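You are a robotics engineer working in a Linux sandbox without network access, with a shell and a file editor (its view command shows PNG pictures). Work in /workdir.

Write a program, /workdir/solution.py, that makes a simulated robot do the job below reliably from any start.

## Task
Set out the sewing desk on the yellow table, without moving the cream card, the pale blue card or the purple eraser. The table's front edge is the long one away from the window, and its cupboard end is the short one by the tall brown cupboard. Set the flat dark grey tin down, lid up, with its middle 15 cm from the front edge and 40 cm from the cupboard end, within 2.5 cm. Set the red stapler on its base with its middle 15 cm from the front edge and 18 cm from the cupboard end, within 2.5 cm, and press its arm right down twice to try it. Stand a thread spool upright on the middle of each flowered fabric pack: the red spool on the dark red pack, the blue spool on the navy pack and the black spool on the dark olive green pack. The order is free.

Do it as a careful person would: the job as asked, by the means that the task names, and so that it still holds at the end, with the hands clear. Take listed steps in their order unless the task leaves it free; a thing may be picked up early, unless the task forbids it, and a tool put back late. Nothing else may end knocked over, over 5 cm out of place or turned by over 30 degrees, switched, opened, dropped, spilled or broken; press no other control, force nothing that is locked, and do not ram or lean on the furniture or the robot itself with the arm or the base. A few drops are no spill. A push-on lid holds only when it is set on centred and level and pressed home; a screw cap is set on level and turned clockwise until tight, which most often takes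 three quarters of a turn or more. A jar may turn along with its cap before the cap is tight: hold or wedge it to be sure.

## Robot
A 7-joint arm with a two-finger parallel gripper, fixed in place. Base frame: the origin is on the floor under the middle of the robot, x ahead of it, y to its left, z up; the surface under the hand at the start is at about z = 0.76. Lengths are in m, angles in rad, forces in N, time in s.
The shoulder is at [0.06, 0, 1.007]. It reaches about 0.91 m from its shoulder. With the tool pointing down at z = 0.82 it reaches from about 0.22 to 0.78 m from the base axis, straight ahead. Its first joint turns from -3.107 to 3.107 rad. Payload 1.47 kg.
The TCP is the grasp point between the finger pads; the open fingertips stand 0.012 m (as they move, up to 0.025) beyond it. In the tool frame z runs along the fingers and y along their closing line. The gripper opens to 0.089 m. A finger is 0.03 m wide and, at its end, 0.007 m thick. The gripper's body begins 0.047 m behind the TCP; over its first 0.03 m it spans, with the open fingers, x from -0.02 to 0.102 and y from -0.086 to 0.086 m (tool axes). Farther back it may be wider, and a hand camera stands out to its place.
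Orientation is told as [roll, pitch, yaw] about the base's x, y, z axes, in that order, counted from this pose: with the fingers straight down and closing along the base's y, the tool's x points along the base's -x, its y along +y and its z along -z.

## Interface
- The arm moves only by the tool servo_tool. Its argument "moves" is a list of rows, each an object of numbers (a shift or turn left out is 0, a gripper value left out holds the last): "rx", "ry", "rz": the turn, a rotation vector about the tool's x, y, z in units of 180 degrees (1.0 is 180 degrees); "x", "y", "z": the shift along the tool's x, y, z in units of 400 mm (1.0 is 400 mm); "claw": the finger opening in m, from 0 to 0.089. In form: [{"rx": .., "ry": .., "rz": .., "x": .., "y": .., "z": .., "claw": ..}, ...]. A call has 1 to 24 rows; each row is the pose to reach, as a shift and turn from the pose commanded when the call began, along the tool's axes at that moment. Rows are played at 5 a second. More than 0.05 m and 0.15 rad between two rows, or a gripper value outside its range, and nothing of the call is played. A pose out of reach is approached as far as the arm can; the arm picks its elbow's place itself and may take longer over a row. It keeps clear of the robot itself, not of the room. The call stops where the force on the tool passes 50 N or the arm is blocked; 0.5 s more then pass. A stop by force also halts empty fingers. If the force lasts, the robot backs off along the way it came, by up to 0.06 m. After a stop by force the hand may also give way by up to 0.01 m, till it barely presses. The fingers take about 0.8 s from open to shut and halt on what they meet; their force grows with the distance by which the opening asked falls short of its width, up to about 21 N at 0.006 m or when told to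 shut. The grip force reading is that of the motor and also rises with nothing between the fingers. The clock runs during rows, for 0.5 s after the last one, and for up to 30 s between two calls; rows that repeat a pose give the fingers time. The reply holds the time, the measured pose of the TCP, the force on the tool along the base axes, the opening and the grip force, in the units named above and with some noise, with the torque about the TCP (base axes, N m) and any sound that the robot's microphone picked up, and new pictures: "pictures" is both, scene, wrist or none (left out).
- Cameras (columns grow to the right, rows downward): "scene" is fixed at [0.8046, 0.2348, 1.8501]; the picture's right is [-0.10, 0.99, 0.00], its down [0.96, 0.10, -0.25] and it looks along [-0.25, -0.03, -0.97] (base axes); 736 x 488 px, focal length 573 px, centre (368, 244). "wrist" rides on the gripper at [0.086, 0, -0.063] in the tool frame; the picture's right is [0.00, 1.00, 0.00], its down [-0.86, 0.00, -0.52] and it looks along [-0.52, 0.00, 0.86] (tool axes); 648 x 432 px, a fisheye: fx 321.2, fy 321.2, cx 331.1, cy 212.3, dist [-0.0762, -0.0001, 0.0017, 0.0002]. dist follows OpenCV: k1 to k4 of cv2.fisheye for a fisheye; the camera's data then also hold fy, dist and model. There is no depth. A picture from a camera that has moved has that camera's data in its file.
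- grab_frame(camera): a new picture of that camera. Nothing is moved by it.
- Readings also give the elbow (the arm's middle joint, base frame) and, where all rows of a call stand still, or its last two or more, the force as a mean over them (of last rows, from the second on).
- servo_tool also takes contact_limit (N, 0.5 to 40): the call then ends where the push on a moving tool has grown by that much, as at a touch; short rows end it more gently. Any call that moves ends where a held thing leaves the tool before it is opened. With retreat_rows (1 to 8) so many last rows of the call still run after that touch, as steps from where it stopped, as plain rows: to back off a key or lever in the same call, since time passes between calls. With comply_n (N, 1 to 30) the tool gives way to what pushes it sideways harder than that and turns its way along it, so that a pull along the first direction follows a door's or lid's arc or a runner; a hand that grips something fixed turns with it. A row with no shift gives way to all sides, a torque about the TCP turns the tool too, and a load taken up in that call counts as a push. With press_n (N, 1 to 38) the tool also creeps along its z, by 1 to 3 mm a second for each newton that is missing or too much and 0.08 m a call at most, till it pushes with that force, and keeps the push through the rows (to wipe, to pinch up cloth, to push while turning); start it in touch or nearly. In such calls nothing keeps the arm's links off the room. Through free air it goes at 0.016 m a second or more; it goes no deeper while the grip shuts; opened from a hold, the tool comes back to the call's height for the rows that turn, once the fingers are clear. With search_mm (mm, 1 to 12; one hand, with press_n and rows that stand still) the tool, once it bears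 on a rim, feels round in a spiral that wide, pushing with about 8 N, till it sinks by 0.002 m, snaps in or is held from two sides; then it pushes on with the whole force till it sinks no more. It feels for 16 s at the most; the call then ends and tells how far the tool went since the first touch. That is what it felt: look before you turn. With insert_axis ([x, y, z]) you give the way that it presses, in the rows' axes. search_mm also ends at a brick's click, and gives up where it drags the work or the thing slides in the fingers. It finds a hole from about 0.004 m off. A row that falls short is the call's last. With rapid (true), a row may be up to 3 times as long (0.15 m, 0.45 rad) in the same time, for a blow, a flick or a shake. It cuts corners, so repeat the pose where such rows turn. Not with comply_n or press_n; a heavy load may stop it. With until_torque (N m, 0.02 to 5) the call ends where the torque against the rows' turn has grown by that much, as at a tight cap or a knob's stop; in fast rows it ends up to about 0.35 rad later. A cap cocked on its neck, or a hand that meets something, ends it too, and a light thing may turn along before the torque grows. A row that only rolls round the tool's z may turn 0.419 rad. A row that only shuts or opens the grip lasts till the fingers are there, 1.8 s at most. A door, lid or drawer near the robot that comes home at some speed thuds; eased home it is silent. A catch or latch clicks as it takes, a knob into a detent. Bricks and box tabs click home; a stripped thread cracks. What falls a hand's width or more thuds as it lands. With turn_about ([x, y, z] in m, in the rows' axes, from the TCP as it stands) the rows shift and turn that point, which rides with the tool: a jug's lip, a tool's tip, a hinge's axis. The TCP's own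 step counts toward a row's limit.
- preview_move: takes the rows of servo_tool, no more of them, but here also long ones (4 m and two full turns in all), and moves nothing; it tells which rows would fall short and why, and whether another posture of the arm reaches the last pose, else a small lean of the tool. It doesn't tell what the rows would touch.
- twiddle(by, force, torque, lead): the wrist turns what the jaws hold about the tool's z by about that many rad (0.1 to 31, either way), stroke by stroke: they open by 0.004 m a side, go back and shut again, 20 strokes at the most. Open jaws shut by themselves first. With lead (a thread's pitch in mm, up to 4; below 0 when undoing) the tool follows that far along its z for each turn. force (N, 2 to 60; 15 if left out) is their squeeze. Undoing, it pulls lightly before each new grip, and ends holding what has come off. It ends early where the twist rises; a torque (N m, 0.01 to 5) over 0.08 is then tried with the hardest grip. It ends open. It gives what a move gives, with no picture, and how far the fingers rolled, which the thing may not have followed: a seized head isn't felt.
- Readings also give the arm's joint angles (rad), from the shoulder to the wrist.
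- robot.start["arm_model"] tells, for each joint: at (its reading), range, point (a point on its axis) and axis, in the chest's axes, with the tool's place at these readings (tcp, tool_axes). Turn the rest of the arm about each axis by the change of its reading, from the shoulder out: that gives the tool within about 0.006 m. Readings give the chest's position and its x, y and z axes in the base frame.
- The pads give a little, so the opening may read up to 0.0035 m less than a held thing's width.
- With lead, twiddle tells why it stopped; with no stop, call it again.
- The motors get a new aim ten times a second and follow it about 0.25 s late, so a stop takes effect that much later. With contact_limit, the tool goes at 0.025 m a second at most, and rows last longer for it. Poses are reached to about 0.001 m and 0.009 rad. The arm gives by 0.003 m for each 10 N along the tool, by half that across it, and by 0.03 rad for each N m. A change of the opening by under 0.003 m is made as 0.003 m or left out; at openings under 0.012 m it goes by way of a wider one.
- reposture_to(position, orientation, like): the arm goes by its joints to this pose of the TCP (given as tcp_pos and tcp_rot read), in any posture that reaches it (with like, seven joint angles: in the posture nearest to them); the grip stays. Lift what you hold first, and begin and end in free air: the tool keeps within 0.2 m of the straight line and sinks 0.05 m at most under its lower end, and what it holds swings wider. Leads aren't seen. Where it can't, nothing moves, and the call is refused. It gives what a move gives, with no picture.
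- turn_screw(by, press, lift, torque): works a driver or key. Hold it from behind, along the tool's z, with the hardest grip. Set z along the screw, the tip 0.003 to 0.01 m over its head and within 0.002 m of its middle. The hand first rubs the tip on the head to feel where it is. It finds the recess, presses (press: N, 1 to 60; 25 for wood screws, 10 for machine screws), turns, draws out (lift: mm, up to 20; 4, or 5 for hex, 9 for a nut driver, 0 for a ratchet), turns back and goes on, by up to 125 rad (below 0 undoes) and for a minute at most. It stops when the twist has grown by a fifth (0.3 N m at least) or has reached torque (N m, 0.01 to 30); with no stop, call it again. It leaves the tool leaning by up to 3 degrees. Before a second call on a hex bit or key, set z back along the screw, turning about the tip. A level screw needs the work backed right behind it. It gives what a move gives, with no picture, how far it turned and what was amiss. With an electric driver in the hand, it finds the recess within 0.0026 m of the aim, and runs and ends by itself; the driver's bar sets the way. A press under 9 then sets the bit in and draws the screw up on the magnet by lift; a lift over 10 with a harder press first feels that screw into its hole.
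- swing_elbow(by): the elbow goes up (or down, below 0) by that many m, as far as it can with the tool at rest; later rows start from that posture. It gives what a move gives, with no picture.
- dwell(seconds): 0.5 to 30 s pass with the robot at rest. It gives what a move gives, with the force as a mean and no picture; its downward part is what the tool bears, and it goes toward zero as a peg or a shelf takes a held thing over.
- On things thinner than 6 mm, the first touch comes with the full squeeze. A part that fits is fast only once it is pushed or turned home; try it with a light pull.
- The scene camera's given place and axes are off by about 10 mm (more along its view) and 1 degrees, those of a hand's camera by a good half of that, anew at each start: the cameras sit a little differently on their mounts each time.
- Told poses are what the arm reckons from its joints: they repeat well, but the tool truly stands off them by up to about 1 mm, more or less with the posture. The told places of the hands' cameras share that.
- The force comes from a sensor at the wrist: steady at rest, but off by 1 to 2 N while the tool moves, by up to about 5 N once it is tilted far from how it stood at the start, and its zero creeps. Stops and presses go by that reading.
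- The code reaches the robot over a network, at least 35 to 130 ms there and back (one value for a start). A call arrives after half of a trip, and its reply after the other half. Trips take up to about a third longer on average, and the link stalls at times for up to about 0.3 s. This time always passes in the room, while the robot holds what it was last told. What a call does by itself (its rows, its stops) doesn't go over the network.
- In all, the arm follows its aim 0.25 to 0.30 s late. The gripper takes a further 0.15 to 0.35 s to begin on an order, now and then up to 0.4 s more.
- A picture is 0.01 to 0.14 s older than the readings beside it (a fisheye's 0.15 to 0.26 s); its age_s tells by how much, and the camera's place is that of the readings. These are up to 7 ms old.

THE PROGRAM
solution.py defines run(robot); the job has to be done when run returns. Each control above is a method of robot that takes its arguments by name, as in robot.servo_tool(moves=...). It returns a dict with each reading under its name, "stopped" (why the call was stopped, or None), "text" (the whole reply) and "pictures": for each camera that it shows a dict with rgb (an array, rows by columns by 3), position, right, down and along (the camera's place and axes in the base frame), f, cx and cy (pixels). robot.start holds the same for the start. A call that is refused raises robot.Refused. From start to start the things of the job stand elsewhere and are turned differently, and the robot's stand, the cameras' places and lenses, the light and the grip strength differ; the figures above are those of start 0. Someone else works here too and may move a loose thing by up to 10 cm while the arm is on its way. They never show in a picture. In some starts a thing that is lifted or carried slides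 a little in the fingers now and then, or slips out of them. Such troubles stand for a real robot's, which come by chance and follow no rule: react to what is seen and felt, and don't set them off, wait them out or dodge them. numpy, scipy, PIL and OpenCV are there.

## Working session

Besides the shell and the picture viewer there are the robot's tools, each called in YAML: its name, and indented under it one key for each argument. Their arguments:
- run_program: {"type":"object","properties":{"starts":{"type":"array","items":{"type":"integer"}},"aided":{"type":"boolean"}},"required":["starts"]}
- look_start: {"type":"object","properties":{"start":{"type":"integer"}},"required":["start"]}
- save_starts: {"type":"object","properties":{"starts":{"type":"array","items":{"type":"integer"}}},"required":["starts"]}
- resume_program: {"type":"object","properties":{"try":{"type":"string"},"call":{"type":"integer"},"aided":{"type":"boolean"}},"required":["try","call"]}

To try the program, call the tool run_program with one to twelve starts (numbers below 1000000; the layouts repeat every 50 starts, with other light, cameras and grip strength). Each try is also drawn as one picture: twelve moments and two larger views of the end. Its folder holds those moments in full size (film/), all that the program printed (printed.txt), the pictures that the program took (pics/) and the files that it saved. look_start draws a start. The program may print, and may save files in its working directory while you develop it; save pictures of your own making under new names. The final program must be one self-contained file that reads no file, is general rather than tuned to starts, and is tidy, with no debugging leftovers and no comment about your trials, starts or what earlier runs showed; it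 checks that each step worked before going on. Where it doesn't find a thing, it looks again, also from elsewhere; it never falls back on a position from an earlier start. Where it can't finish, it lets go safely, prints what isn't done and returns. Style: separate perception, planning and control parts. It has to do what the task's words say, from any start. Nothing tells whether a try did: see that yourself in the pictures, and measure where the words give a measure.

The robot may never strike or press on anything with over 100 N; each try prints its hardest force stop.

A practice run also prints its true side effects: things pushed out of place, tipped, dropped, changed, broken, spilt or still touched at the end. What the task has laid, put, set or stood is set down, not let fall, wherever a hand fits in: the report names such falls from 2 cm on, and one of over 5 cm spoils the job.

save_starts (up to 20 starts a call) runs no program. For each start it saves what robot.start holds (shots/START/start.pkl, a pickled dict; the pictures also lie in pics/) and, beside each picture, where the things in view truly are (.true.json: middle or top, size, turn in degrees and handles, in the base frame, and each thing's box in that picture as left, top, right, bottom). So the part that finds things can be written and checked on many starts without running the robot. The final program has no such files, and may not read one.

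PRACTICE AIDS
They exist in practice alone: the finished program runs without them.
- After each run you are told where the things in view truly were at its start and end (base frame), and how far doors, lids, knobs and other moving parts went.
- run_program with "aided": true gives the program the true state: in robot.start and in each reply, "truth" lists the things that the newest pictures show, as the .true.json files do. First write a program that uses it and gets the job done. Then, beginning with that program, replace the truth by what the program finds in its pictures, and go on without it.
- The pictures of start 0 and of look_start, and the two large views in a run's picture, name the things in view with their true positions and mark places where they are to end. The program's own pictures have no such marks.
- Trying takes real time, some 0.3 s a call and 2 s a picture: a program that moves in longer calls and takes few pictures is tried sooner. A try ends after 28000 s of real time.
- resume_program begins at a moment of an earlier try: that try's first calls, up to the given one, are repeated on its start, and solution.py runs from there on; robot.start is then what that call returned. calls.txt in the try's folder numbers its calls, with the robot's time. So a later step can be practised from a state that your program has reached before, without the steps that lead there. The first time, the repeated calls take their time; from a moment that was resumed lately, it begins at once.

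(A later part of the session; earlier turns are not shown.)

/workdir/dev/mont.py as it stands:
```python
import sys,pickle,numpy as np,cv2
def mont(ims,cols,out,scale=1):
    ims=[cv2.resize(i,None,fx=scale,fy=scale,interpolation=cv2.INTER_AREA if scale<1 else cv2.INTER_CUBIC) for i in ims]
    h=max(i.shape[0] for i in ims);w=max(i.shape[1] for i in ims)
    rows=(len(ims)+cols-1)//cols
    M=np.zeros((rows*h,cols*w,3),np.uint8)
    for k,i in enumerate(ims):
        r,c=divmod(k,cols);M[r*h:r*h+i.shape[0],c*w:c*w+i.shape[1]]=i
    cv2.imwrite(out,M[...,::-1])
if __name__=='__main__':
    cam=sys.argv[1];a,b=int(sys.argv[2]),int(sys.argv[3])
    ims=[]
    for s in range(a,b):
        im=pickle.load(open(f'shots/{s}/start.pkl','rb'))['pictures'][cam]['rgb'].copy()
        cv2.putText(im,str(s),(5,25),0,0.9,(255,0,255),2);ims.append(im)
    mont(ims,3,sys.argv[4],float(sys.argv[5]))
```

run_program:
  starts: [1001,1009,1016,1023,1025,1030,1034,1037,1041,1042,1045,1048]

```text
start 1001: the program ran to its end; ended at 337 s after 195 calls; force stops 0; side effects: none; picture: runs/023_start1001/film.png
truly, at the start (base frame, m): button tin middle [0.527, 0.475, 0.771], turned -55.0 degrees; yellow table top [0.4, 0.52, 0.76], turned -90.0 degrees; stapler middle [0.378, 0.256, 0.776], turned -70.0 degrees; stapler arm middle [0.379, 0.255, 0.801], turned to -0.0 degrees (shut 0.0, open 9.0); thread spool middle [0.546, -0.093, 0.781], turned -88.0 degrees; red fabric pack middle [0.725, -0.035, 0.766], turned -72.0 degrees; thread spool middle [0.568, 0.247, 0.781], turned 158.0 degrees; navy fabric pack middle [0.613, 0.032, 0.773], turned -85.0 degrees; thread spool middle [0.714, 0.393, 0.781], turned -36.0 degrees; olive fabric pack middle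 [0.765, 0.116, 0.766], turned -68.0 degrees; cream gift card middle [0.327, 0.535, 0.76], turned -147.0 degrees; blue gift card middle [0.282, 0.683, 0.76], turned -127.0 degrees; eraser middle [0.436, -0.117, 0.766], turned 77.0 degrees; button tin lid middle [0.527, 0.475, 0.788], turned to -0.0 degrees (shut 0.0, open 110.0); pink sewing kit middle [0.727, 0.254, 0.764], turned -90.0 degrees
truly, at the end (base frame, m): button tin middle [0.391, 0.059, 0.771], turned -150.0 degrees; yellow table top [0.4, 0.52, 0.76], turned -90.0 degrees; stapler middle [0.383, -0.171, 0.776], turned 165.0 degrees; stapler arm middle [0.381, -0.171, 0.801], turned to -0.0 degrees (shut 0.0, open 9.0); thread spool middle [0.726, -0.034, 0.794], turned -73.0 degrees; red fabric pack middle [0.725, -0.035, 0.766], turned -72.0 degrees; thread spool middle [0.611, 0.034, 0.801], turned 143.0 degrees; navy fabric pack middle [0.613, 0.032, 0.773], turned -85.0 degrees; thread spool middle [0.767, 0.117, 0.794], turned -51.0 degrees; olive fabric pack middle [0.765, 0.116, 0.766], turned -68.0 degrees; cream gift card middle [0.327, 0.535, 0.76], turned -147.0 degrees; blue gift card middle [0.282, 0.683, 0.76], turned -127.0 degrees; eraser middle [0.436, -0.117, 0.766], turned 77.0 degrees; button tin lid middle [0.391, 0.059, 0.788], turned to -0.0 degrees (shut 0.0, open 110.0)
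truly, parts that move: stapler arm turns from 0 (shut) to 9 (open) degrees: -0 at the start, -0 to 9 on the way, -0 at the end; button tin lid turns from 0 (shut) to 110 (open) degrees: -0 at the start, -0 to 1.2 on the way, -0 at the end; kitchen scale tare button slides from 0 (shut) to 2 (open) mm: -0 at the start, -0 to -0 on the way, -0 at the end
The sewing desk is set out.

start 1009: the program ran to its end; ended at 322 s after 185 calls; force stops 0; side effects: none; picture: runs/023_start1009/film.png
truly, at the start (base frame, m): button tin middle [0.537, 0.516, 0.771], turned -55.0 degrees; yellow table top [0.4, 0.57, 0.76], turned -90.0 degrees; stapler middle [0.315, 0.138, 0.776], turned -70.0 degrees; stapler arm middle [0.316, 0.137, 0.801], turned to -0.0 degrees (shut 0.0, open 9.0); thread spool middle [0.529, -0.028, 0.781], turned 77.0 degrees; red fabric pack middle [0.725, 0.015, 0.766], turned -72.0 degrees; thread spool middle [0.594, 0.29, 0.781], turned -7.0 degrees; navy fabric pack middle [0.613, 0.082, 0.773], turned -85.0 degrees; thread spool middle [0.713, 0.43, 0.781], turned 36.0 degrees; olive fabric pack middle [0.765, 0.166, 0.766], turned -68.0 degrees; cream gift card middle [0.304, 0.35, 0.76], turned 128.0 degrees; blue gift card middle [0.415, 0.648, 0.76], turned -10.0 degrees; eraser middle [0.417, -0.038, 0.766], turned 161.0 degrees; dream catcher kit middle [0.609, -0.164, 0.86], turned -90.0 degrees; colouring kit middle [0.663, -0.134, 0.891], turned -91.0 degrees; scratch art kit middle [0.634, -0.168, 0.867], turned -91.0 degrees
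truly, at the end (base frame, m): button tin middle [0.391, 0.11, 0.771], turned -90.0 degrees; yellow table top [0.4, 0.57, 0.76], turned -90.0 degrees; stapler middle [0.377, -0.107, 0.776], turned 165.0 degrees; stapler arm middle [0.376, -0.107, 0.801], turned to -0.0 degrees (shut 0.0, open 9.0); thread spool middle [0.725, 0.014, 0.794], turned 122.0 degrees; red fabric pack middle [0.725, 0.015, 0.766], turned -72.0 degrees; thread spool middle [0.61, 0.084, 0.801], turned -1.0 degrees; navy fabric pack middle [0.613, 0.082, 0.773], turned -85.0 degrees; thread spool middle [0.766, 0.167, 0.794], turned 21.0 degrees; olive fabric pack middle [0.765, 0.166, 0.766], turned -68.0 degrees; cream gift card middle [0.304, 0.35, 0.76], turned 128.0 degrees; blue gift card middle [0.415, 0.648, 0.76], turned -10.0 degrees; eraser middle [0.417, -0.038, 0.766], turned 161.0 degrees; button tin lid middle [0.391, 0.11, 0.789], turned to 0.1 degrees (shut 0.0, open 110.0)
truly, parts that move: stapler arm turns from 0 (shut) to 9 (open) degrees: -0 at the start, -0 to 9 on the way, -0 at the end; button tin lid turns from 0 (shut) to 110 (open) degrees: -0 at the start, -0 to 1.2 on the way, 0.1 at the end; kitchen scale tare button slides from 0 (shut) to 2 (open) mm: -0 at the start, -0 to -0 on the way, -0 at the end
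The sewing desk is set out.

start 1016: the program ran to its end; ended at 327 s after 201 calls; force stops 0; side effects: none; picture: runs/023_start1016/film.png
truly, at the start (base frame, m): button tin middle [0.42, 0.298, 0.771], turned -55.0 degrees; yellow table top [0.35, 0.37, 0.76], turned -90.0 degrees; stapler middle [0.471, 0.097, 0.776], turned -70.0 degrees; stapler arm middle [0.472, 0.096, 0.801], turned to -0.0 degrees (shut 0.0, open 9.0); thread spool middle [0.442, -0.185, 0.781], turned -11.0 degrees; red fabric pack middle [0.675, -0.185, 0.766], turned -72.0 degrees; thread spool middle [0.552, 0.071, 0.781], turned -93.0 degrees; navy fabric pack middle [0.563, -0.118, 0.773], turned -85.0 degrees; thread spool middle [0.716, 0.253, 0.781], turned -100.0 degrees; olive fabric pack middle [0.715, -0.034, 0.766], turned -68.0 degrees; cream gift card middle [0.238, 0.083, 0.76], turned -103.0 degrees; blue gift card middle [0.331, 0.562, 0.76], turned -18.0 degrees; eraser middle [0.443, -0.342, 0.766], turned -104.0 degrees; button tin lid middle [0.42, 0.298, 0.788], turned to -0.0 degrees (shut 0.0, open 110.0); weighing bowl middle [0.535, 0.48, 0.783], turned -90.0 degrees; bead mug middle [0.67, 0.41, 0.807], turned -90.0 degrees
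truly, at the end (base frame, m): button tin middle [0.342, -0.092, 0.771], turned 180.0 degrees; yellow table top [0.35, 0.37, 0.76], turned -90.0 degrees; stapler middle [0.338, -0.31, 0.776], turned -30.0 degrees; stapler arm middle [0.339, -0.31, 0.801], turned to -0.0 degrees (shut 0.0, open 9.0); thread spool middle [0.676, -0.185, 0.794], turned 63.0 degrees; red fabric pack middle [0.675, -0.185, 0.766], turned -72.0 degrees; thread spool middle [0.563, -0.115, 0.801], turned -113.0 degrees; navy fabric pack middle [0.563, -0.118, 0.773], turned -85.0 degrees; thread spool middle [0.716, -0.033, 0.794], turned -115.0 degrees; olive fabric pack middle [0.715, -0.034, 0.766], turned -68.0 degrees; cream gift card middle [0.238, 0.083, 0.76], turned -103.0 degrees; blue gift card middle [0.331, 0.562, 0.76], turned -18.0 degrees; eraser middle [0.443, -0.342, 0.766], turned -104.0 degrees; button tin lid middle [0.342, -0.092, 0.788], turned to -0.0 degrees (shut 0.0, open 110.0)
truly, parts that move: stapler arm turns from 0 (shut) to 9 (open) degrees: -0 at the start, -0 to 9 on the way, -0 at the end; button tin lid turns from 0 (shut) to 110 (open) degrees: -0 at the start, -0 to 1.1 on the way, -0 at the end; kitchen scale tare button slides from 0 (shut) to 2 (open) mm: -0 at the start, -0 to -0 on the way, -0 at the end
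The sewing desk is set out.

start 1023: the program ran to its end; ended at 360 s after 203 calls; force stops 0; side effects: none; picture: runs/023_start1023/film.png
truly, at the start (base frame, m): button tin middle [0.479, 0.338, 0.771], turned -55.0 degrees; yellow table top [0.4, 0.52, 0.76], turned -90.0 degrees; stapler middle [0.359, 0.06, 0.776], turned -70.0 degrees; stapler arm middle [0.359, 0.059, 0.801], turned to -0.0 degrees (shut 0.0, open 9.0); thread spool middle [0.5, -0.06, 0.781], turned -90.0 degrees; red fabric pack middle [0.725, -0.035, 0.766], turned -72.0 degrees; thread spool middle [0.598, 0.26, 0.781], turned 173.0 degrees; navy fabric pack middle [0.613, 0.032, 0.773], turned -85.0 degrees; thread spool middle [0.773, 0.37, 0.781], turned -122.0 degrees; olive fabric pack middle [0.765, 0.116, 0.766], turned -68.0 degrees; cream gift card middle [0.329, 0.511, 0.76], turned -41.0 degrees; blue gift card middle [0.395, 0.651, 0.76], turned -139.0 degrees; eraser middle [0.447, -0.062, 0.766], turned -102.0 degrees; button tin lid middle [0.479, 0.338, 0.788], turned to -0.0 degrees (shut 0.0, open 110.0)
truly, at the end (base frame, m): button tin middle [0.389, 0.057, 0.771], turned -150.0 degrees; yellow table top [0.4, 0.52, 0.76], turned -90.0 degrees; stapler middle [0.391, -0.16, 0.776], turned 15.0 degrees; stapler arm middle [0.393, -0.159, 0.801], turned to -0.0 degrees (shut 0.0, open 9.0); thread spool middle [0.725, -0.034, 0.794], turned -180.0 degrees; red fabric pack middle [0.725, -0.035, 0.766], turned -72.0 degrees; thread spool middle [0.612, 0.034, 0.801], turned 139.0 degrees; navy fabric pack middle [0.613, 0.032, 0.773], turned -85.0 degrees; thread spool middle [0.767, 0.117, 0.794], turned -137.0 degrees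; olive fabric pack middle [0.765, 0.116, 0.766], turned -68.0 degrees; cream gift card middle [0.329, 0.511, 0.76], turned -41.0 degrees; blue gift card middle [0.395, 0.651, 0.76], turned -139.0 degrees; eraser middle [0.447, -0.062, 0.766], turned -102.0 degrees; button tin lid middle [0.389, 0.057, 0.788], turned to -0.0 degrees (shut 0.0, open 110.0)
truly, parts that move: stapler arm turns from 0 (shut) to 9 (open) degrees: -0 at the start, -0 to 9 on the way, -0 at the end; button tin lid turns from 0 (shut) to 110 (open) degrees: -0 at the start, -0 to 1.5 on the way, -0 at the end; kitchen scale tare button slides from 0 (shut) to 2 (open) mm: -0 at the start, -0 to -0 on the way, -0 at the end
The sewing desk is set out.

start 1025: the program ran to its end; ended at 403 s after 221 calls; force stops 0; side effects: none; picture: runs/023_start1025/film.png
truly, at the start (base frame, m): button tin middle [0.521, 0.423, 0.771], turned -55.0 degrees; yellow table top [0.45, 0.52, 0.76], turned -90.0 degrees; stapler middle [0.404, 0.13, 0.776], turned -70.0 degrees; stapler arm middle [0.405, 0.129, 0.801], turned to -0.0 degrees (shut 0.0, open 9.0); thread spool middle [0.545, 0.052, 0.781], turned 23.0 degrees; red fabric pack middle [0.775, -0.035, 0.766], turned -72.0 degrees; thread spool middle [0.65, 0.2, 0.781], turned -90.0 degrees; navy fabric pack middle [0.663, 0.032, 0.773], turned -85.0 degrees; thread spool middle [0.654, 0.256, 0.781], turned 3.0 degrees; olive fabric pack middle [0.815, 0.116, 0.766], turned -68.0 degrees; cream gift card middle [0.362, 0.41, 0.76], turned 15.0 degrees; blue gift card middle [0.472, 0.633, 0.76], turned -109.0 degrees; eraser middle [0.541, -0.216, 0.766], turned -136.0 degrees; dream catcher kit middle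 [0.659, -0.214, 0.86], turned -90.0 degrees; colouring kit middle [0.713, -0.184, 0.891], turned -91.0 degrees; scratch art kit middle [0.684, -0.218, 0.867], turned -91.0 degrees
truly, at the end (base frame, m): button tin middle [0.44, 0.058, 0.771], turned 180.0 degrees; yellow table top [0.45, 0.52, 0.76], turned -90.0 degrees; stapler middle [0.443, -0.162, 0.776], turned -30.0 degrees; stapler arm middle [0.444, -0.162, 0.801], turned to -0.0 degrees (shut 0.0, open 9.0); thread spool middle [0.776, -0.035, 0.794], turned -1.0 degrees; red fabric pack middle [0.775, -0.035, 0.766], turned -72.0 degrees; thread spool middle [0.663, 0.033, 0.801], turned -111.0 degrees; navy fabric pack middle [0.663, 0.032, 0.773], turned -85.0 degrees; thread spool middle [0.816, 0.116, 0.794], turned -42.0 degrees; olive fabric pack middle [0.815, 0.116, 0.766], turned -68.0 degrees; cream gift card middle [0.362, 0.41, 0.76], turned 15.0 degrees; blue gift card middle [0.472, 0.633, 0.76], turned -109.0 degrees; eraser middle [0.541, -0.216, 0.766], turned -136.0 degrees; button tin lid middle [0.44, 0.058, 0.788], turned to -0.0 degrees (shut 0.0, open 110.0)
truly, parts that move: stapler arm turns from 0 (shut) to 9 (open) degrees: -0 at the start, -0 to 9 on the way, -0 at the end; button tin lid turns from 0 (shut) to 110 (open) degrees: -0 at the start, -0 to 1.3 on the way, -0 at the end; kitchen scale tare button slides from 0 (shut) to 2 (open) mm: -0 at the start, -0 to -0 on the way, -0 at the end
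Looking again: the red spool is not where it should be
The sewing desk is set out.

start 1030: the program ran to its end; ended at 328 s after 188 calls; force stops 0; side effects: none; picture: runs/023_start1030/film.png
truly, at the start (base frame, m): button tin middle [0.429, 0.097, 0.771], turned -55.0 degrees; yellow table top [0.35, 0.27, 0.76], turned -90.0 degrees; stapler middle [0.287, -0.176, 0.776], turned -70.0 degrees; stapler arm middle [0.287, -0.177, 0.801], turned to -0.0 degrees (shut 0.0, open 9.0); thread spool middle [0.45, -0.31, 0.781], turned -90.0 degrees; red fabric pack middle [0.675, -0.285, 0.766], turned -72.0 degrees; thread spool middle [0.57, -0.002, 0.781], turned 61.0 degrees; navy fabric pack middle [0.563, -0.218, 0.773], turned -85.0 degrees; thread spool middle [0.775, 0.08, 0.781], turned 91.0 degrees; olive fabric pack middle [0.715, -0.134, 0.766], turned -68.0 degrees; cream gift card middle [0.25, 0.045, 0.76], turned -54.0 degrees; blue gift card middle [0.35, 0.262, 0.76], turned -178.0 degrees; eraser middle [0.21, -0.489, 0.766], turned -131.0 degrees; button tin lid middle [0.429, 0.097, 0.788], turned to -0.0 degrees (shut 0.0, open 110.0); pink sewing kit middle [0.677, 0.004, 0.764], turned -90.0 degrees; colouring kit middle [0.613, -0.434, 0.891], turned -91.0 degrees
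truly, at the end (base frame, m): button tin middle [0.342, -0.188, 0.771], turned -45.0 degrees; yellow table top [0.35, 0.27, 0.76], turned -90.0 degrees; stapler middle [0.341, -0.41, 0.776], turned -30.0 degrees; stapler arm middle [0.342, -0.41, 0.801], turned to -0.0 degrees (shut 0.0, open 9.0); thread spool middle [0.676, -0.284, 0.794], turned -150.0 degrees; red fabric pack middle [0.675, -0.285, 0.766], turned -72.0 degrees; thread spool middle [0.56, -0.215, 0.801], turned 45.0 degrees; navy fabric pack middle [0.563, -0.218, 0.773], turned -85.0 degrees; thread spool middle [0.715, -0.134, 0.794], turned 91.0 degrees; olive fabric pack middle [0.715, -0.134, 0.766], turned -68.0 degrees; cream gift card middle [0.25, 0.045, 0.76], turned -54.0 degrees; blue gift card middle [0.35, 0.262, 0.76], turned -178.0 degrees; eraser middle [0.21, -0.489, 0.766], turned -131.0 degrees; button tin lid middle [0.342, -0.188, 0.788], turned to -0.0 degrees (shut 0.0, open 110.0)
truly, parts that move: stapler arm turns from 0 (shut) to 9 (open) degrees: -0 at the start, -0 to 9 on the way, -0 at the end; button tin lid turns from 0 (shut) to 110 (open) degrees: -0 at the start, -0 to 1.4 on the way, -0 at the end; kitchen scale tare button slides from 0 (shut) to 2 (open) mm: -0 at the start, -0 to -0 on the way, -0 at the end
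The sewing desk is set out.

start 1034: the program ran to its end; ended at 330 s after 190 calls; force stops 0; side effects: none; picture: runs/023_start1034/film.png
truly, at the start (base frame, m): button tin middle [0.534, 0.422, 0.771], turned -55.0 degrees; yellow table top [0.4, 0.57, 0.76], turned -90.0 degrees; stapler middle [0.404, 0.045, 0.776], turned -70.0 degrees; stapler arm middle [0.404, 0.044, 0.801], turned to -0.0 degrees (shut 0.0, open 9.0); thread spool middle [0.521, -0.028, 0.781], turned 7.0 degrees; red fabric pack middle [0.725, 0.015, 0.766], turned -72.0 degrees; thread spool middle [0.615, 0.297, 0.781], turned -14.0 degrees; navy fabric pack middle [0.613, 0.082, 0.773], turned -85.0 degrees; thread spool middle [0.646, 0.404, 0.781], turned 18.0 degrees; olive fabric pack middle [0.765, 0.167, 0.766], turned -68.0 degrees; cream gift card middle [0.295, 0.312, 0.76], turned 103.0 degrees; blue gift card middle [0.405, 0.555, 0.76], turned 12.0 degrees; eraser middle [0.367, -0.148, 0.766], turned -10.0 degrees; button tin lid middle [0.534, 0.422, 0.788], turned to -0.0 degrees (shut 0.0, open 110.0)
truly, at the end (base frame, m): button tin middle [0.392, 0.108, 0.771], turned -150.0 degrees; yellow table top [0.4, 0.57, 0.76], turned -90.0 degrees; stapler middle [0.393, -0.098, 0.776], turned -30.0 degrees; stapler arm middle [0.394, -0.099, 0.801], turned to -0.0 degrees (shut 0.0, open 9.0); thread spool middle [0.727, 0.016, 0.794], turned 23.0 degrees; red fabric pack middle [0.725, 0.015, 0.766], turned -72.0 degrees; thread spool middle [0.611, 0.083, 0.801], turned -45.0 degrees; navy fabric pack middle [0.613, 0.082, 0.773], turned -85.0 degrees; thread spool middle [0.767, 0.167, 0.794], turned 4.0 degrees; olive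 fabric pack middle [0.765, 0.167, 0.766], turned -68.0 degrees; cream gift card middle [0.295, 0.312, 0.76], turned 103.0 degrees; blue gift card middle [0.405, 0.555, 0.76], turned 12.0 degrees; eraser middle [0.367, -0.148, 0.766], turned -10.0 degrees; button tin lid middle [0.392, 0.108, 0.789], turned to 0.1 degrees (shut 0.0, open 110.0)
truly, parts that move: stapler arm turns from 0 (shut) to 9 (open) degrees: -0 at the start, -0 to 9 on the way, -0 at the end; button tin lid turns from 0 (shut) to 110 (open) degrees: -0 at the start, -0 to 1.8 on the way, 0.1 at the end
The sewing desk is set out.

start 1037: the program ran to its end; ended at 414 s after 230 calls; force stops 0; side effects: none; picture: runs/023_start1037/film.png
truly, at the start (base frame, m): button tin middle [0.522, 0.438, 0.771], turned -55.0 degrees; yellow table top [0.4, 0.52, 0.76], turned -90.0 degrees; stapler middle [0.347, 0.062, 0.776], turned -70.0 degrees; stapler arm middle [0.347, 0.061, 0.801], turned to -0.0 degrees (shut 0.0, open 9.0); thread spool middle [0.494, 0.034, 0.781], turned 1.0 degrees; red fabric pack middle [0.725, -0.035, 0.766], turned -72.0 degrees; thread spool middle [0.6, 0.2, 0.781], turned -90.0 degrees; navy fabric pack middle [0.613, 0.032, 0.773], turned -85.0 degrees; thread spool middle [0.613, 0.263, 0.781], turned 167.0 degrees; olive fabric pack middle [0.765, 0.116, 0.766], turned -68.0 degrees; cream gift card middle [0.321, 0.23, 0.76], turned -68.0 degrees; blue gift card middle [0.306, 0.571, 0.76], turned -14.0 degrees; eraser middle [0.51, -0.127, 0.766], turned 83.0 degrees; dream catcher kit middle [0.609, -0.214, 0.86], turned -90.0 degrees; scratch art kit middle [0.634, -0.218, 0.867], turned -91.0 degrees; colouring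 kit middle [0.663, -0.184, 0.891], turned -91.0 degrees
truly, at the end (base frame, m): button tin middle [0.391, 0.059, 0.771], turned -150.0 degrees; yellow table top [0.4, 0.52, 0.76], turned -90.0 degrees; stapler middle [0.39, -0.159, 0.776], turned 15.0 degrees; stapler arm middle [0.391, -0.158, 0.801], turned to -0.0 degrees (shut 0.0, open 9.0); thread spool middle [0.727, -0.035, 0.794], turned -43.0 degrees; red fabric pack middle [0.725, -0.035, 0.766], turned -72.0 degrees; thread spool middle [0.612, 0.035, 0.801], turned -105.0 degrees; navy fabric pack middle [0.613, 0.032, 0.773], turned -85.0 degrees; thread spool middle [0.766, 0.116, 0.794], turned 155.0 degrees; olive fabric pack middle [0.765, 0.116, 0.766], turned -68.0 degrees; cream gift card middle [0.321, 0.23, 0.76], turned -68.0 degrees; blue gift card middle [0.306, 0.571, 0.76], turned -14.0 degrees; eraser middle [0.51, -0.127, 0.766], turned 83.0 degrees; button tin lid middle [0.391, 0.059, 0.788], turned to -0.0 degrees (shut 0.0, open 110.0)
truly, parts that move: stapler arm turns from 0 (shut) to 9 (open) degrees: -0 at the start, -0 to 9 on the way, -0 at the end; button tin lid turns from 0 (shut) to 110 (open) degrees: -0 at the start, -0 to 1.1 on the way, -0 at the end
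Looking again: the black spool is not where it should be
The sewing desk is set out.

start 1041: the program ran to its end; ended at 408 s after 230 calls; force stops 0; side effects: none; picture: runs/023_start1041/film.png
truly, at the start (base frame, m): button tin middle [0.547, 0.203, 0.771], turned -55.0 degrees; yellow table top [0.45, 0.47, 0.76], turned -90.0 degrees; stapler middle [0.479, 0.031, 0.776], turned -70.0 degrees; stapler arm middle [0.479, 0.03, 0.801], turned to -0.0 degrees (shut 0.0, open 9.0); thread spool middle [0.55, -0.11, 0.781], turned -90.0 degrees; red fabric pack middle [0.775, -0.085, 0.766], turned -72.0 degrees; thread spool middle [0.641, 0.181, 0.781], turned -175.0 degrees; navy fabric pack middle [0.663, -0.018, 0.773], turned -85.0 degrees; thread spool middle [0.786, 0.358, 0.781], turned 111.0 degrees; olive fabric pack middle [0.815, 0.066, 0.766], turned -68.0 degrees; cream gift card middle [0.402, 0.246, 0.76], turned 59.0 degrees; blue gift card middle [0.57, 0.407, 0.76], turned -128.0 degrees; eraser middle [0.419, -0.184, 0.766], turned 94.0 degrees; button tin lid middle [0.547, 0.203, 0.788], turned to -0.0 degrees (shut 0.0, open 110.0); dream catcher kit middle [0.659, -0.264, 0.86], turned -90.0 degrees; colouring kit middle [0.713, -0.234, 0.891], turned -91.0 degrees
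truly, at the end (base frame, m): button tin middle [0.439, 0.012, 0.771], turned -15.0 degrees; yellow table top [0.45, 0.47, 0.76], turned -90.0 degrees; stapler middle [0.459, -0.207, 0.776], turned 89.0 degrees; stapler arm middle [0.459, -0.206, 0.801], turned to -0.0 degrees (shut 0.0, open 9.0); thread spool middle [0.775, -0.084, 0.794], turned -132.0 degrees; red fabric pack middle [0.775, -0.085, 0.766], turned -72.0 degrees; thread spool middle [0.663, -0.016, 0.801], turned 169.0 degrees; navy fabric pack middle [0.663, -0.018, 0.773], turned -85.0 degrees; thread spool middle [0.816, 0.067, 0.794], turned 96.0 degrees; olive fabric pack middle [0.815, 0.066, 0.766], turned -68.0 degrees; cream gift card middle [0.402, 0.246, 0.76], turned 59.0 degrees; blue gift card middle [0.57, 0.407, 0.76], turned -128.0 degrees; eraser middle [0.419, -0.184, 0.766], turned 94.0 degrees; button tin lid middle [0.439, 0.012, 0.788], turned to -0.0 degrees (shut 0.0, open 110.0)
truly, parts that move: stapler arm turns from 0 (shut) to 9 (open) degrees: -0 at the start, -0 to 9 on the way, -0 at the end; button tin lid turns from 0 (shut) to 110 (open) degrees: -0 at the start, -0 to 15.8 on the way, -0 at the end; kitchen scale tare button slides from 0 (shut) to 2 (open) mm: -0 at the start, -0 to -0 on the way, -0 at the end
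The sewing desk is set out.

start 1042: the program ran to its end; ended at 391 s after 224 calls; force stops 0; side effects: none; picture: runs/023_start1042/film.png
truly, at the start (base frame, m): button tin middle [0.599, 0.435, 0.771], turned -55.0 degrees; yellow table top [0.45, 0.52, 0.76], turned -90.0 degrees; stapler middle [0.35, 0.113, 0.776], turned -70.0 degrees; stapler arm middle [0.351, 0.112, 0.801], turned to -0.0 degrees (shut 0.0, open 9.0); thread spool middle [0.55, -0.06, 0.781], turned -90.0 degrees; red fabric pack middle [0.775, -0.035, 0.766], turned -72.0 degrees; thread spool middle [0.6, 0.185, 0.781], turned -118.0 degrees; navy fabric pack middle [0.663, 0.032, 0.773], turned -85.0 degrees; thread spool middle [0.763, 0.391, 0.781], turned -62.0 degrees; olive fabric pack middle [0.815, 0.116, 0.766], turned -68.0 degrees; cream gift card middle [0.368, 0.373, 0.76], turned -165.0 degrees; blue gift card middle [0.463, 0.568, 0.76], turned -15.0 degrees; eraser middle [0.478, -0.102, 0.766], turned 115.0 degrees; button tin lid middle [0.599, 0.435, 0.788], turned to -0.0 degrees (shut 0.0, open 110.0); weighing bowl middle [0.635, 0.63, 0.783], turned -90.0 degrees
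truly, at the end (base frame, m): yellow table top [0.45, 0.52, 0.76], turned -90.0 degrees; stapler middle [0.441, -0.162, 0.776], turned -30.0 degrees; stapler arm middle [0.442, -0.163, 0.801], turned to -0.0 degrees (shut 0.0, open 9.0); thread spool middle [0.776, -0.035, 0.794], turned -118.0 degrees; red fabric pack middle [0.775, -0.035, 0.766], turned -72.0 degrees; thread spool middle [0.663, 0.034, 0.801], turned -135.0 degrees; navy fabric pack middle [0.663, 0.032, 0.773], turned -85.0 degrees; thread spool middle [0.818, 0.117, 0.794], turned -77.0 degrees; olive fabric pack middle [0.815, 0.116, 0.766], turned -68.0 degrees; cream gift card middle [0.368, 0.373, 0.76], turned -165.0 degrees; blue gift card middle [0.463, 0.568, 0.76], turned -15.0 degrees; eraser middle [0.478, -0.102, 0.766], turned 115.0 degrees; button tin lid middle [0.443, 0.06, 0.788], turned to -0.0 degrees (shut 0.0, open 110.0)
truly, parts that move: stapler arm turns from 0 (shut) to 9 (open) degrees: -0 at the start, -0 to 9 on the way, -0 at the end; button tin lid turns from 0 (shut) to 110 (open) degrees: -0 at the start, -0 to 0.8 on the way, -0 at the end; kitchen scale tare button slides from 0 (shut) to 2 (open) mm: -0 at the start, -0 to -0 on the way, -0 at the end
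Looking again: the red spool is not where it should be
The sewing desk is set out.

start 1045: the program ran to its end; ended at 332 s after 198 calls; force stops 0; side effects: none; picture: runs/023_start1045/film.png
truly, at the start (base frame, m): button tin middle [0.52, 0.368, 0.771], turned -55.0 degrees; yellow table top [0.4, 0.52, 0.76], turned -90.0 degrees; stapler middle [0.287, 0.091, 0.776], turned -70.0 degrees; stapler arm middle [0.288, 0.09, 0.801], turned to -0.0 degrees (shut 0.0, open 9.0); thread spool middle [0.5, -0.06, 0.781], turned -90.0 degrees; red fabric pack middle [0.725, -0.035, 0.766], turned -72.0 degrees; thread spool middle [0.6, 0.2, 0.781], turned -90.0 degrees; navy fabric pack middle [0.613, 0.032, 0.773], turned -85.0 degrees; thread spool middle [0.554, 0.252, 0.781], turned 23.0 degrees; olive fabric pack middle [0.765, 0.116, 0.766], turned -68.0 degrees; cream gift card middle [0.355, 0.26, 0.76], turned 77.0 degrees; blue gift card middle [0.388, 0.618, 0.76], turned 151.0 degrees; eraser middle [0.35, -0.228, 0.766], turned 97.0 degrees; button tin lid middle [0.52, 0.368, 0.788], turned to -0.0 degrees (shut 0.0, open 110.0)
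truly, at the end (base frame, m): button tin middle [0.388, 0.06, 0.771], turned 0.0 degrees; yellow table top [0.4, 0.52, 0.76], turned -90.0 degrees; stapler middle [0.389, -0.161, 0.776], turned -45.0 degrees; stapler arm middle [0.39, -0.162, 0.801], turned to -0.0 degrees (shut 0.0, open 9.0); thread spool middle [0.725, -0.036, 0.794], turned -33.0 degrees; red fabric pack middle [0.725, -0.035, 0.766], turned -72.0 degrees; thread spool middle [0.613, 0.033, 0.801], turned -106.0 degrees; navy fabric pack middle [0.613, 0.032, 0.773], turned -85.0 degrees; thread spool middle [0.766, 0.116, 0.794], turned 54.0 degrees; olive fabric pack middle [0.765, 0.116, 0.766], turned -68.0 degrees; cream gift card middle [0.355, 0.26, 0.76], turned 77.0 degrees; blue gift card middle [0.388, 0.618, 0.76], turned 151.0 degrees; eraser middle [0.35, -0.228, 0.766], turned 97.0 degrees; button tin lid middle [0.388, 0.06, 0.788], turned to -0.0 degrees (shut 0.0, open 110.0)
truly, parts that move: stapler arm turns from 0 (shut) to 9 (open) degrees: -0 at the start, -0 to 9 on the way, -0 at the end; button tin lid turns from 0 (shut) to 110 (open) degrees: -0 at the start, -0 to 13 on the way, -0 at the end
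The sewing desk is set out.

start 1048: the program ran to its end; ended at 363 s after 203 calls; force stops 0; side effects: none; picture: runs/023_start1048/film.png
truly, at the start (base frame, m): button tin middle [0.547, 0.433, 0.771], turned -55.0 degrees; yellow table top [0.4, 0.47, 0.76], turned -90.0 degrees; stapler middle [0.324, 0.344, 0.776], turned -70.0 degrees; stapler arm middle [0.325, 0.343, 0.801], turned to -0.0 degrees (shut 0.0, open 9.0); thread spool middle [0.497, -0.022, 0.781], turned 173.0 degrees; red fabric pack middle [0.725, -0.085, 0.766], turned -72.0 degrees; thread spool middle [0.597, 0.175, 0.781], turned -121.0 degrees; navy fabric pack middle [0.613, -0.018, 0.773], turned -85.0 degrees; thread spool middle [0.616, 0.239, 0.781], turned -41.0 degrees; olive fabric pack middle [0.765, 0.066, 0.766], turned -68.0 degrees; cream gift card middle [0.325, 0.217, 0.76], turned -3.0 degrees; blue gift card middle [0.309, 0.529, 0.76], turned 97.0 degrees; eraser middle [0.417, -0.189, 0.766], turned 88.0 degrees; colouring kit middle [0.663, -0.234, 0.891], turned -91.0 degrees; dream catcher kit middle [0.609, -0.264, 0.86], turned -90.0 degrees; scratch art kit middle [0.634, -0.268, 0.867], turned -91.0 degrees
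truly, at the end (base frame, m): button tin middle [0.391, 0.01, 0.771], turned -105.0 degrees; yellow table top [0.4, 0.47, 0.76], turned -90.0 degrees; stapler middle [0.373, -0.21, 0.776], turned -94.0 degrees; stapler arm middle [0.373, -0.211, 0.801], turned to -0.0 degrees (shut 0.0, open 9.0); thread spool middle [0.725, -0.087, 0.794], turned 108.0 degrees; red fabric pack middle [0.725, -0.085, 0.766], turned -72.0 degrees; thread spool middle [0.613, -0.016, 0.801], turned -135.0 degrees; navy fabric pack middle [0.613, -0.018, 0.773], turned -85.0 degrees; thread spool middle [0.766, 0.066, 0.794], turned -55.0 degrees; olive fabric pack middle [0.765, 0.066, 0.766], turned -68.0 degrees; cream gift card middle [0.325, 0.217, 0.76], turned -3.0 degrees; blue gift card middle [0.309, 0.529, 0.76], turned 97.0 degrees; eraser middle [0.417, -0.189, 0.766], turned 88.0 degrees; button tin lid middle [0.391, 0.01, 0.788], turned to -0.0 degrees (shut 0.0, open 110.0)
truly, parts that move: stapler arm turns from 0 (shut) to 9 (open) degrees: -0 at the start, -0 to 9 on the way, -0 at the end; button tin lid turns from 0 (shut) to 110 (open) degrees: -0 at the start, -0 to 14.1 on the way, -0 at the end
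The sewing desk is set out.
```

View /workdir/runs/023_start1041/film.png

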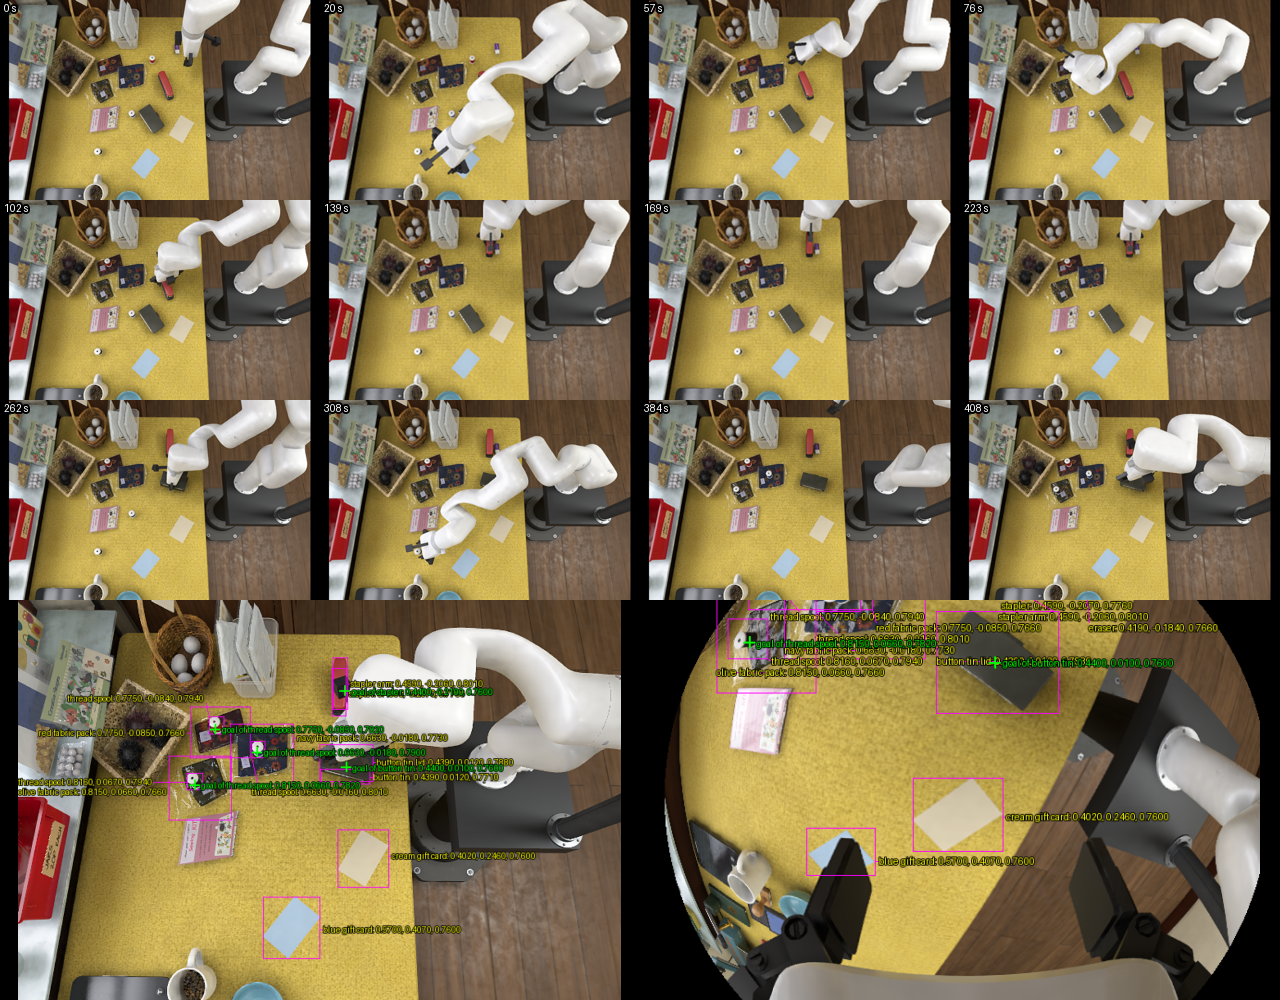

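```bash
cd /workdir; ls runs/023_start1045/pics | head -5; ls runs/023_start1045/pics | wc -l; sed -n 95,125p runs/023_start1045/calls.txt | cut -c1-200
```

```text
000_scene.json
000_scene.png
000_wrist.json
000_wrist.png
005_wrist.json
108
95 168.9 s servo_tool
96 171.1 s reposture_to
97 174.9 s servo_tool
98 175.0 s grab_frame
99 175.1 s grab_frame
100 176.9 s servo_tool
101 179.3 s servo_tool
102 179.3 s grab_frame
103 181.5 s servo_tool
104 184.4 s servo_tool
105 189.8 s servo_tool
106 189.9 s grab_frame
107 190.1 s grab_frame
108 191.4 s servo_tool
109 193.0 s servo_tool
110 194.2 s servo_tool
111 195.4 s servo_tool
112 196.7 s servo_tool
113 197.8 s servo_tool
114 199.3 s servo_tool
115 201.3 s servo_tool
116 203.9 s servo_tool
117 203.9 s grab_frame
118 206.5 s servo_tool
119 207.3 s reposture_to
120 210.2 s servo_tool
121 210.2 s grab_frame
122 210.4 s grab_frame
123 212.6 s servo_tool
124 213.8 s servo_tool
125 215.0 s servo_tool
```

```bash
cd /workdir; awk '$2>100 && $2<300' runs/023_start1041/calls.txt | awk '{printf "%s:%s:%s ", $1,$2,substr($4,1,4)}'; echo; ls runs/023_start1041/pics | grep png | tr '\n' ' '
cat > dev/ends.py <<'E'
import sys,glob,cv2,json,numpy as np
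sys.path.insert(0,'/workdir/dev')
from mont import mont
ims=[]
for d in sorted(glob.glob(f'/workdir/runs/{sys.argv[1]}_start*')):
    f=sorted(glob.glob(d+'/pics/*_wrist.png'))[-7]
    im=cv2.imread(f)[0:220,120:400]; im=cv2.resize(im,None,fx=1.3,fy=1.3,interpolation=cv2.INTER_CUBIC)
    cv2.putText(im,d.split('start')[-1],(5,22),0,.7,(255,0,255),2); ims.append(im)
mont(ims,4,'/workdir/dev/m.png',1)
E
python3 dev/ends.py 023
```

```text
49:102.2:serv 50:102.2:grab 51:102.4:grab 52:104.1:serv 53:106.6:serv 54:106.7:grab 55:108.8:serv 56:111.4:serv 57:116.8:serv 58:122.3:serv 59:124.5:serv 60:124.6:grab 61:124.8:grab 62:126.4:serv 63:127.7:serv 64:128.9:serv 65:130.1:serv 66:131.3:serv 67:132.6:serv 68:133.8:serv 69:135.0:serv 70:136.3:serv 71:137.5:serv 72:138.7:serv 73:139.9:serv 74:141.4:serv 75:143.8:serv 76:146.5:serv 77:146.5:grab 78:151.3:serv 79:152.3:repo 80:156.6:serv 81:156.6:grab 82:156.8:grab 83:159.0:serv 84:160.2:serv 85:161.4:serv 86:162.7:serv 87:164.1:serv 88:168.8:serv 89:170.8:serv 90:172.6:serv 91:174.2:serv 92:175.5:serv 93:176.7:serv 94:177.9:serv 95:179.4:serv 96:184.0:serv 97:186.0:serv 98:187.9:serv 99:195.3:serv 100:196.2:repo 101:200.8:serv 102:200.9:grab 103:201.1:grab 104:202.8:serv 105:205.3:serv 106:205.4:grab 107:207.5:serv 108:209.5:serv 109:211.2:serv 110:211.3:grab 111:211.4:grab 112:213.1:serv 113:214.3:serv 114:215.6:serv 115:216.8:serv 116:218.0:serv 117:219.3:serv 118:220.5:serv 119:221.7:serv 120:223.0:serv 121:224.2:serv 122:225.4:serv 123:226.9:serv 124:229.4:serv 125:232.0:serv 126:232.2:grab 127:240.3:serv 128:244.9:repo 129:248.4:serv 130:248.5:grab 131:248.7:grab 132:250.4:serv 133:252.9:serv 134:253.0:grab 135:255.1:serv 136:257.8:serv 137:262.1:serv 138:262.1:grab 139:262.3:grab 140:263.9:serv 141:265.6:serv 142:266.8:serv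 143:268.0:serv 144:269.3:serv 145:270.5:serv 146:271.9:serv 147:273.8:serv 148:276.4:serv 149:276.5:grab 150:279.2:serv 151:280.1:repo 152:282.9:serv 153:283.0:grab 154:283.2:grab 155:285.3:serv 156:286.6:serv 157:287.8:serv 158:289.0:serv 159:290.5:serv 160:295.1:serv 161:296.9:serv 162:298.6:serv 
000_scene.png 000_wrist.png 005_wrist.png 006_scene.png 008_wrist.png 011_wrist.png 013_wrist.png 016_wrist.png 017_scene.png 019_wrist.png 023_wrist.png 029_wrist.png 030_scene.png 033_wrist.png 039_wrist.png 040_scene.png 057_wrist.png 063_wrist.png 064_scene.png 067_wrist.png 076_wrist.png 077_scene.png 096_wrist.png 101_wrist.png 102_scene.png 126_wrist.png 127_scene.png 130_wrist.png 134_wrist.png 135_scene.png 151_wrist.png 156_wrist.png 157_scene.png 160_wrist.png 165_wrist.png 166_scene.png 177_wrist.png 181_wrist.png 182_scene.png 195_wrist.png 196_scene.png 199_wrist.png 203_wrist.png 204_scene.png 216_wrist.png 221_wrist.png 222_scene.png 225_wrist.png 229_wrist.png 230_scene.png 240_wrist.png 246_wrist.png 247_scene.png 249_wrist.png 251_wrist.png 253_wrist.png 255_wrist.png 256_scene.png 258_wrist.png 261_wrist.png 
```

View /workdir/dev/m.png

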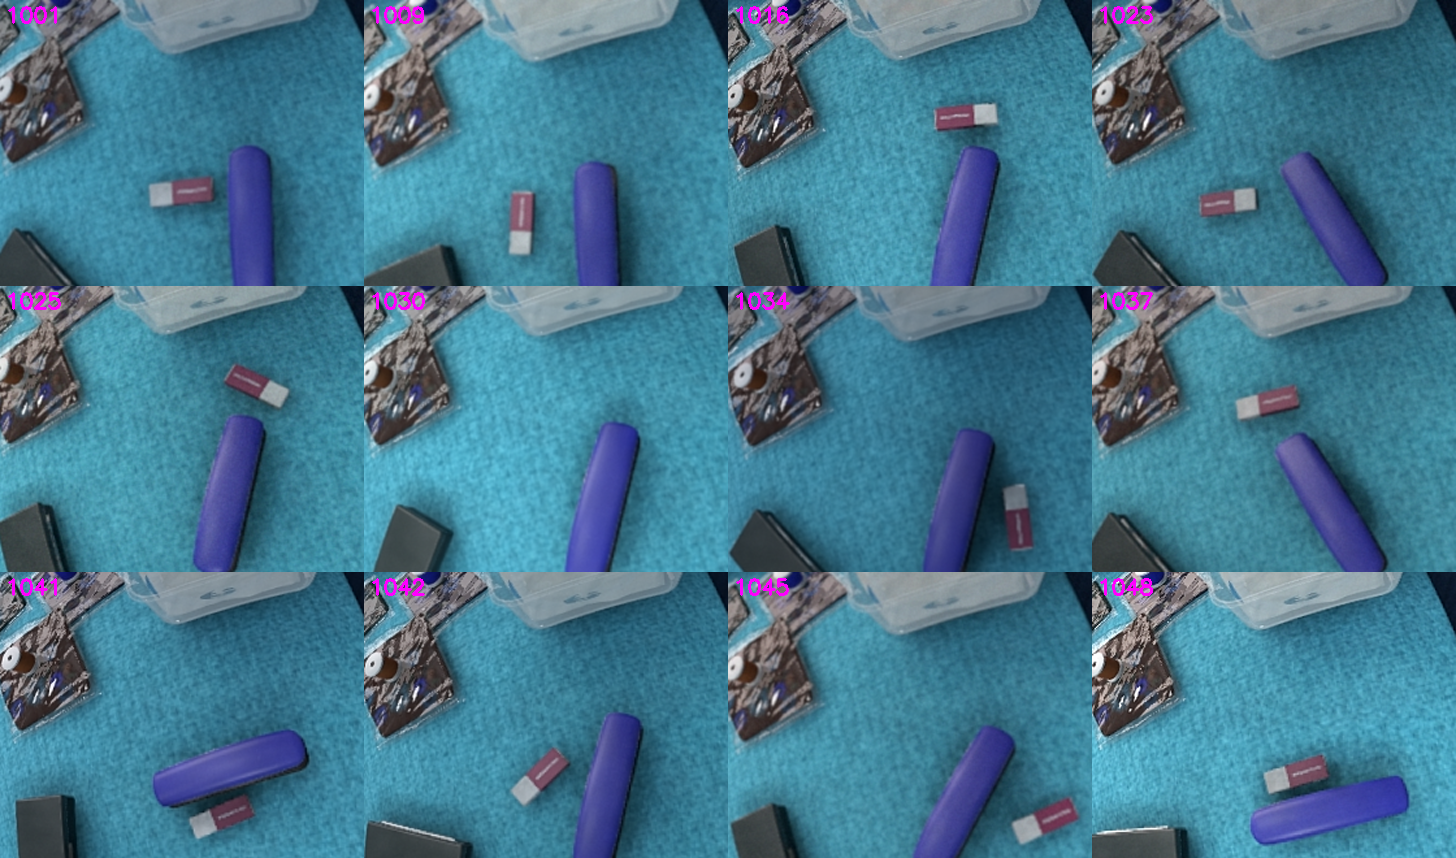

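```bash
cd /workdir; cat > dev/ends.py <<'E'
import sys,glob,cv2,json,numpy as np
sys.path.insert(0,'/workdir/dev')
from mont import mont
ims=[]
for d in sorted(glob.glob(f'/workdir/runs/{sys.argv[1]}_start*')):
    f=sorted(glob.glob(d+'/pics/*_wrist.png'))[-6]
    im=cv2.imread(f)[40:230,205:440,::-1].copy(); im=cv2.resize(im,None,fx=1.5,fy=1.5,interpolation=cv2.INTER_CUBIC)
    cv2.putText(im,d.split('start')[-1],(5,22),0,.7,(255,0,255),2); ims.append(im)
mont(ims,4,'/workdir/dev/m.png',1)
E
python3 dev/ends.py 023
```

```text
(no output)
```

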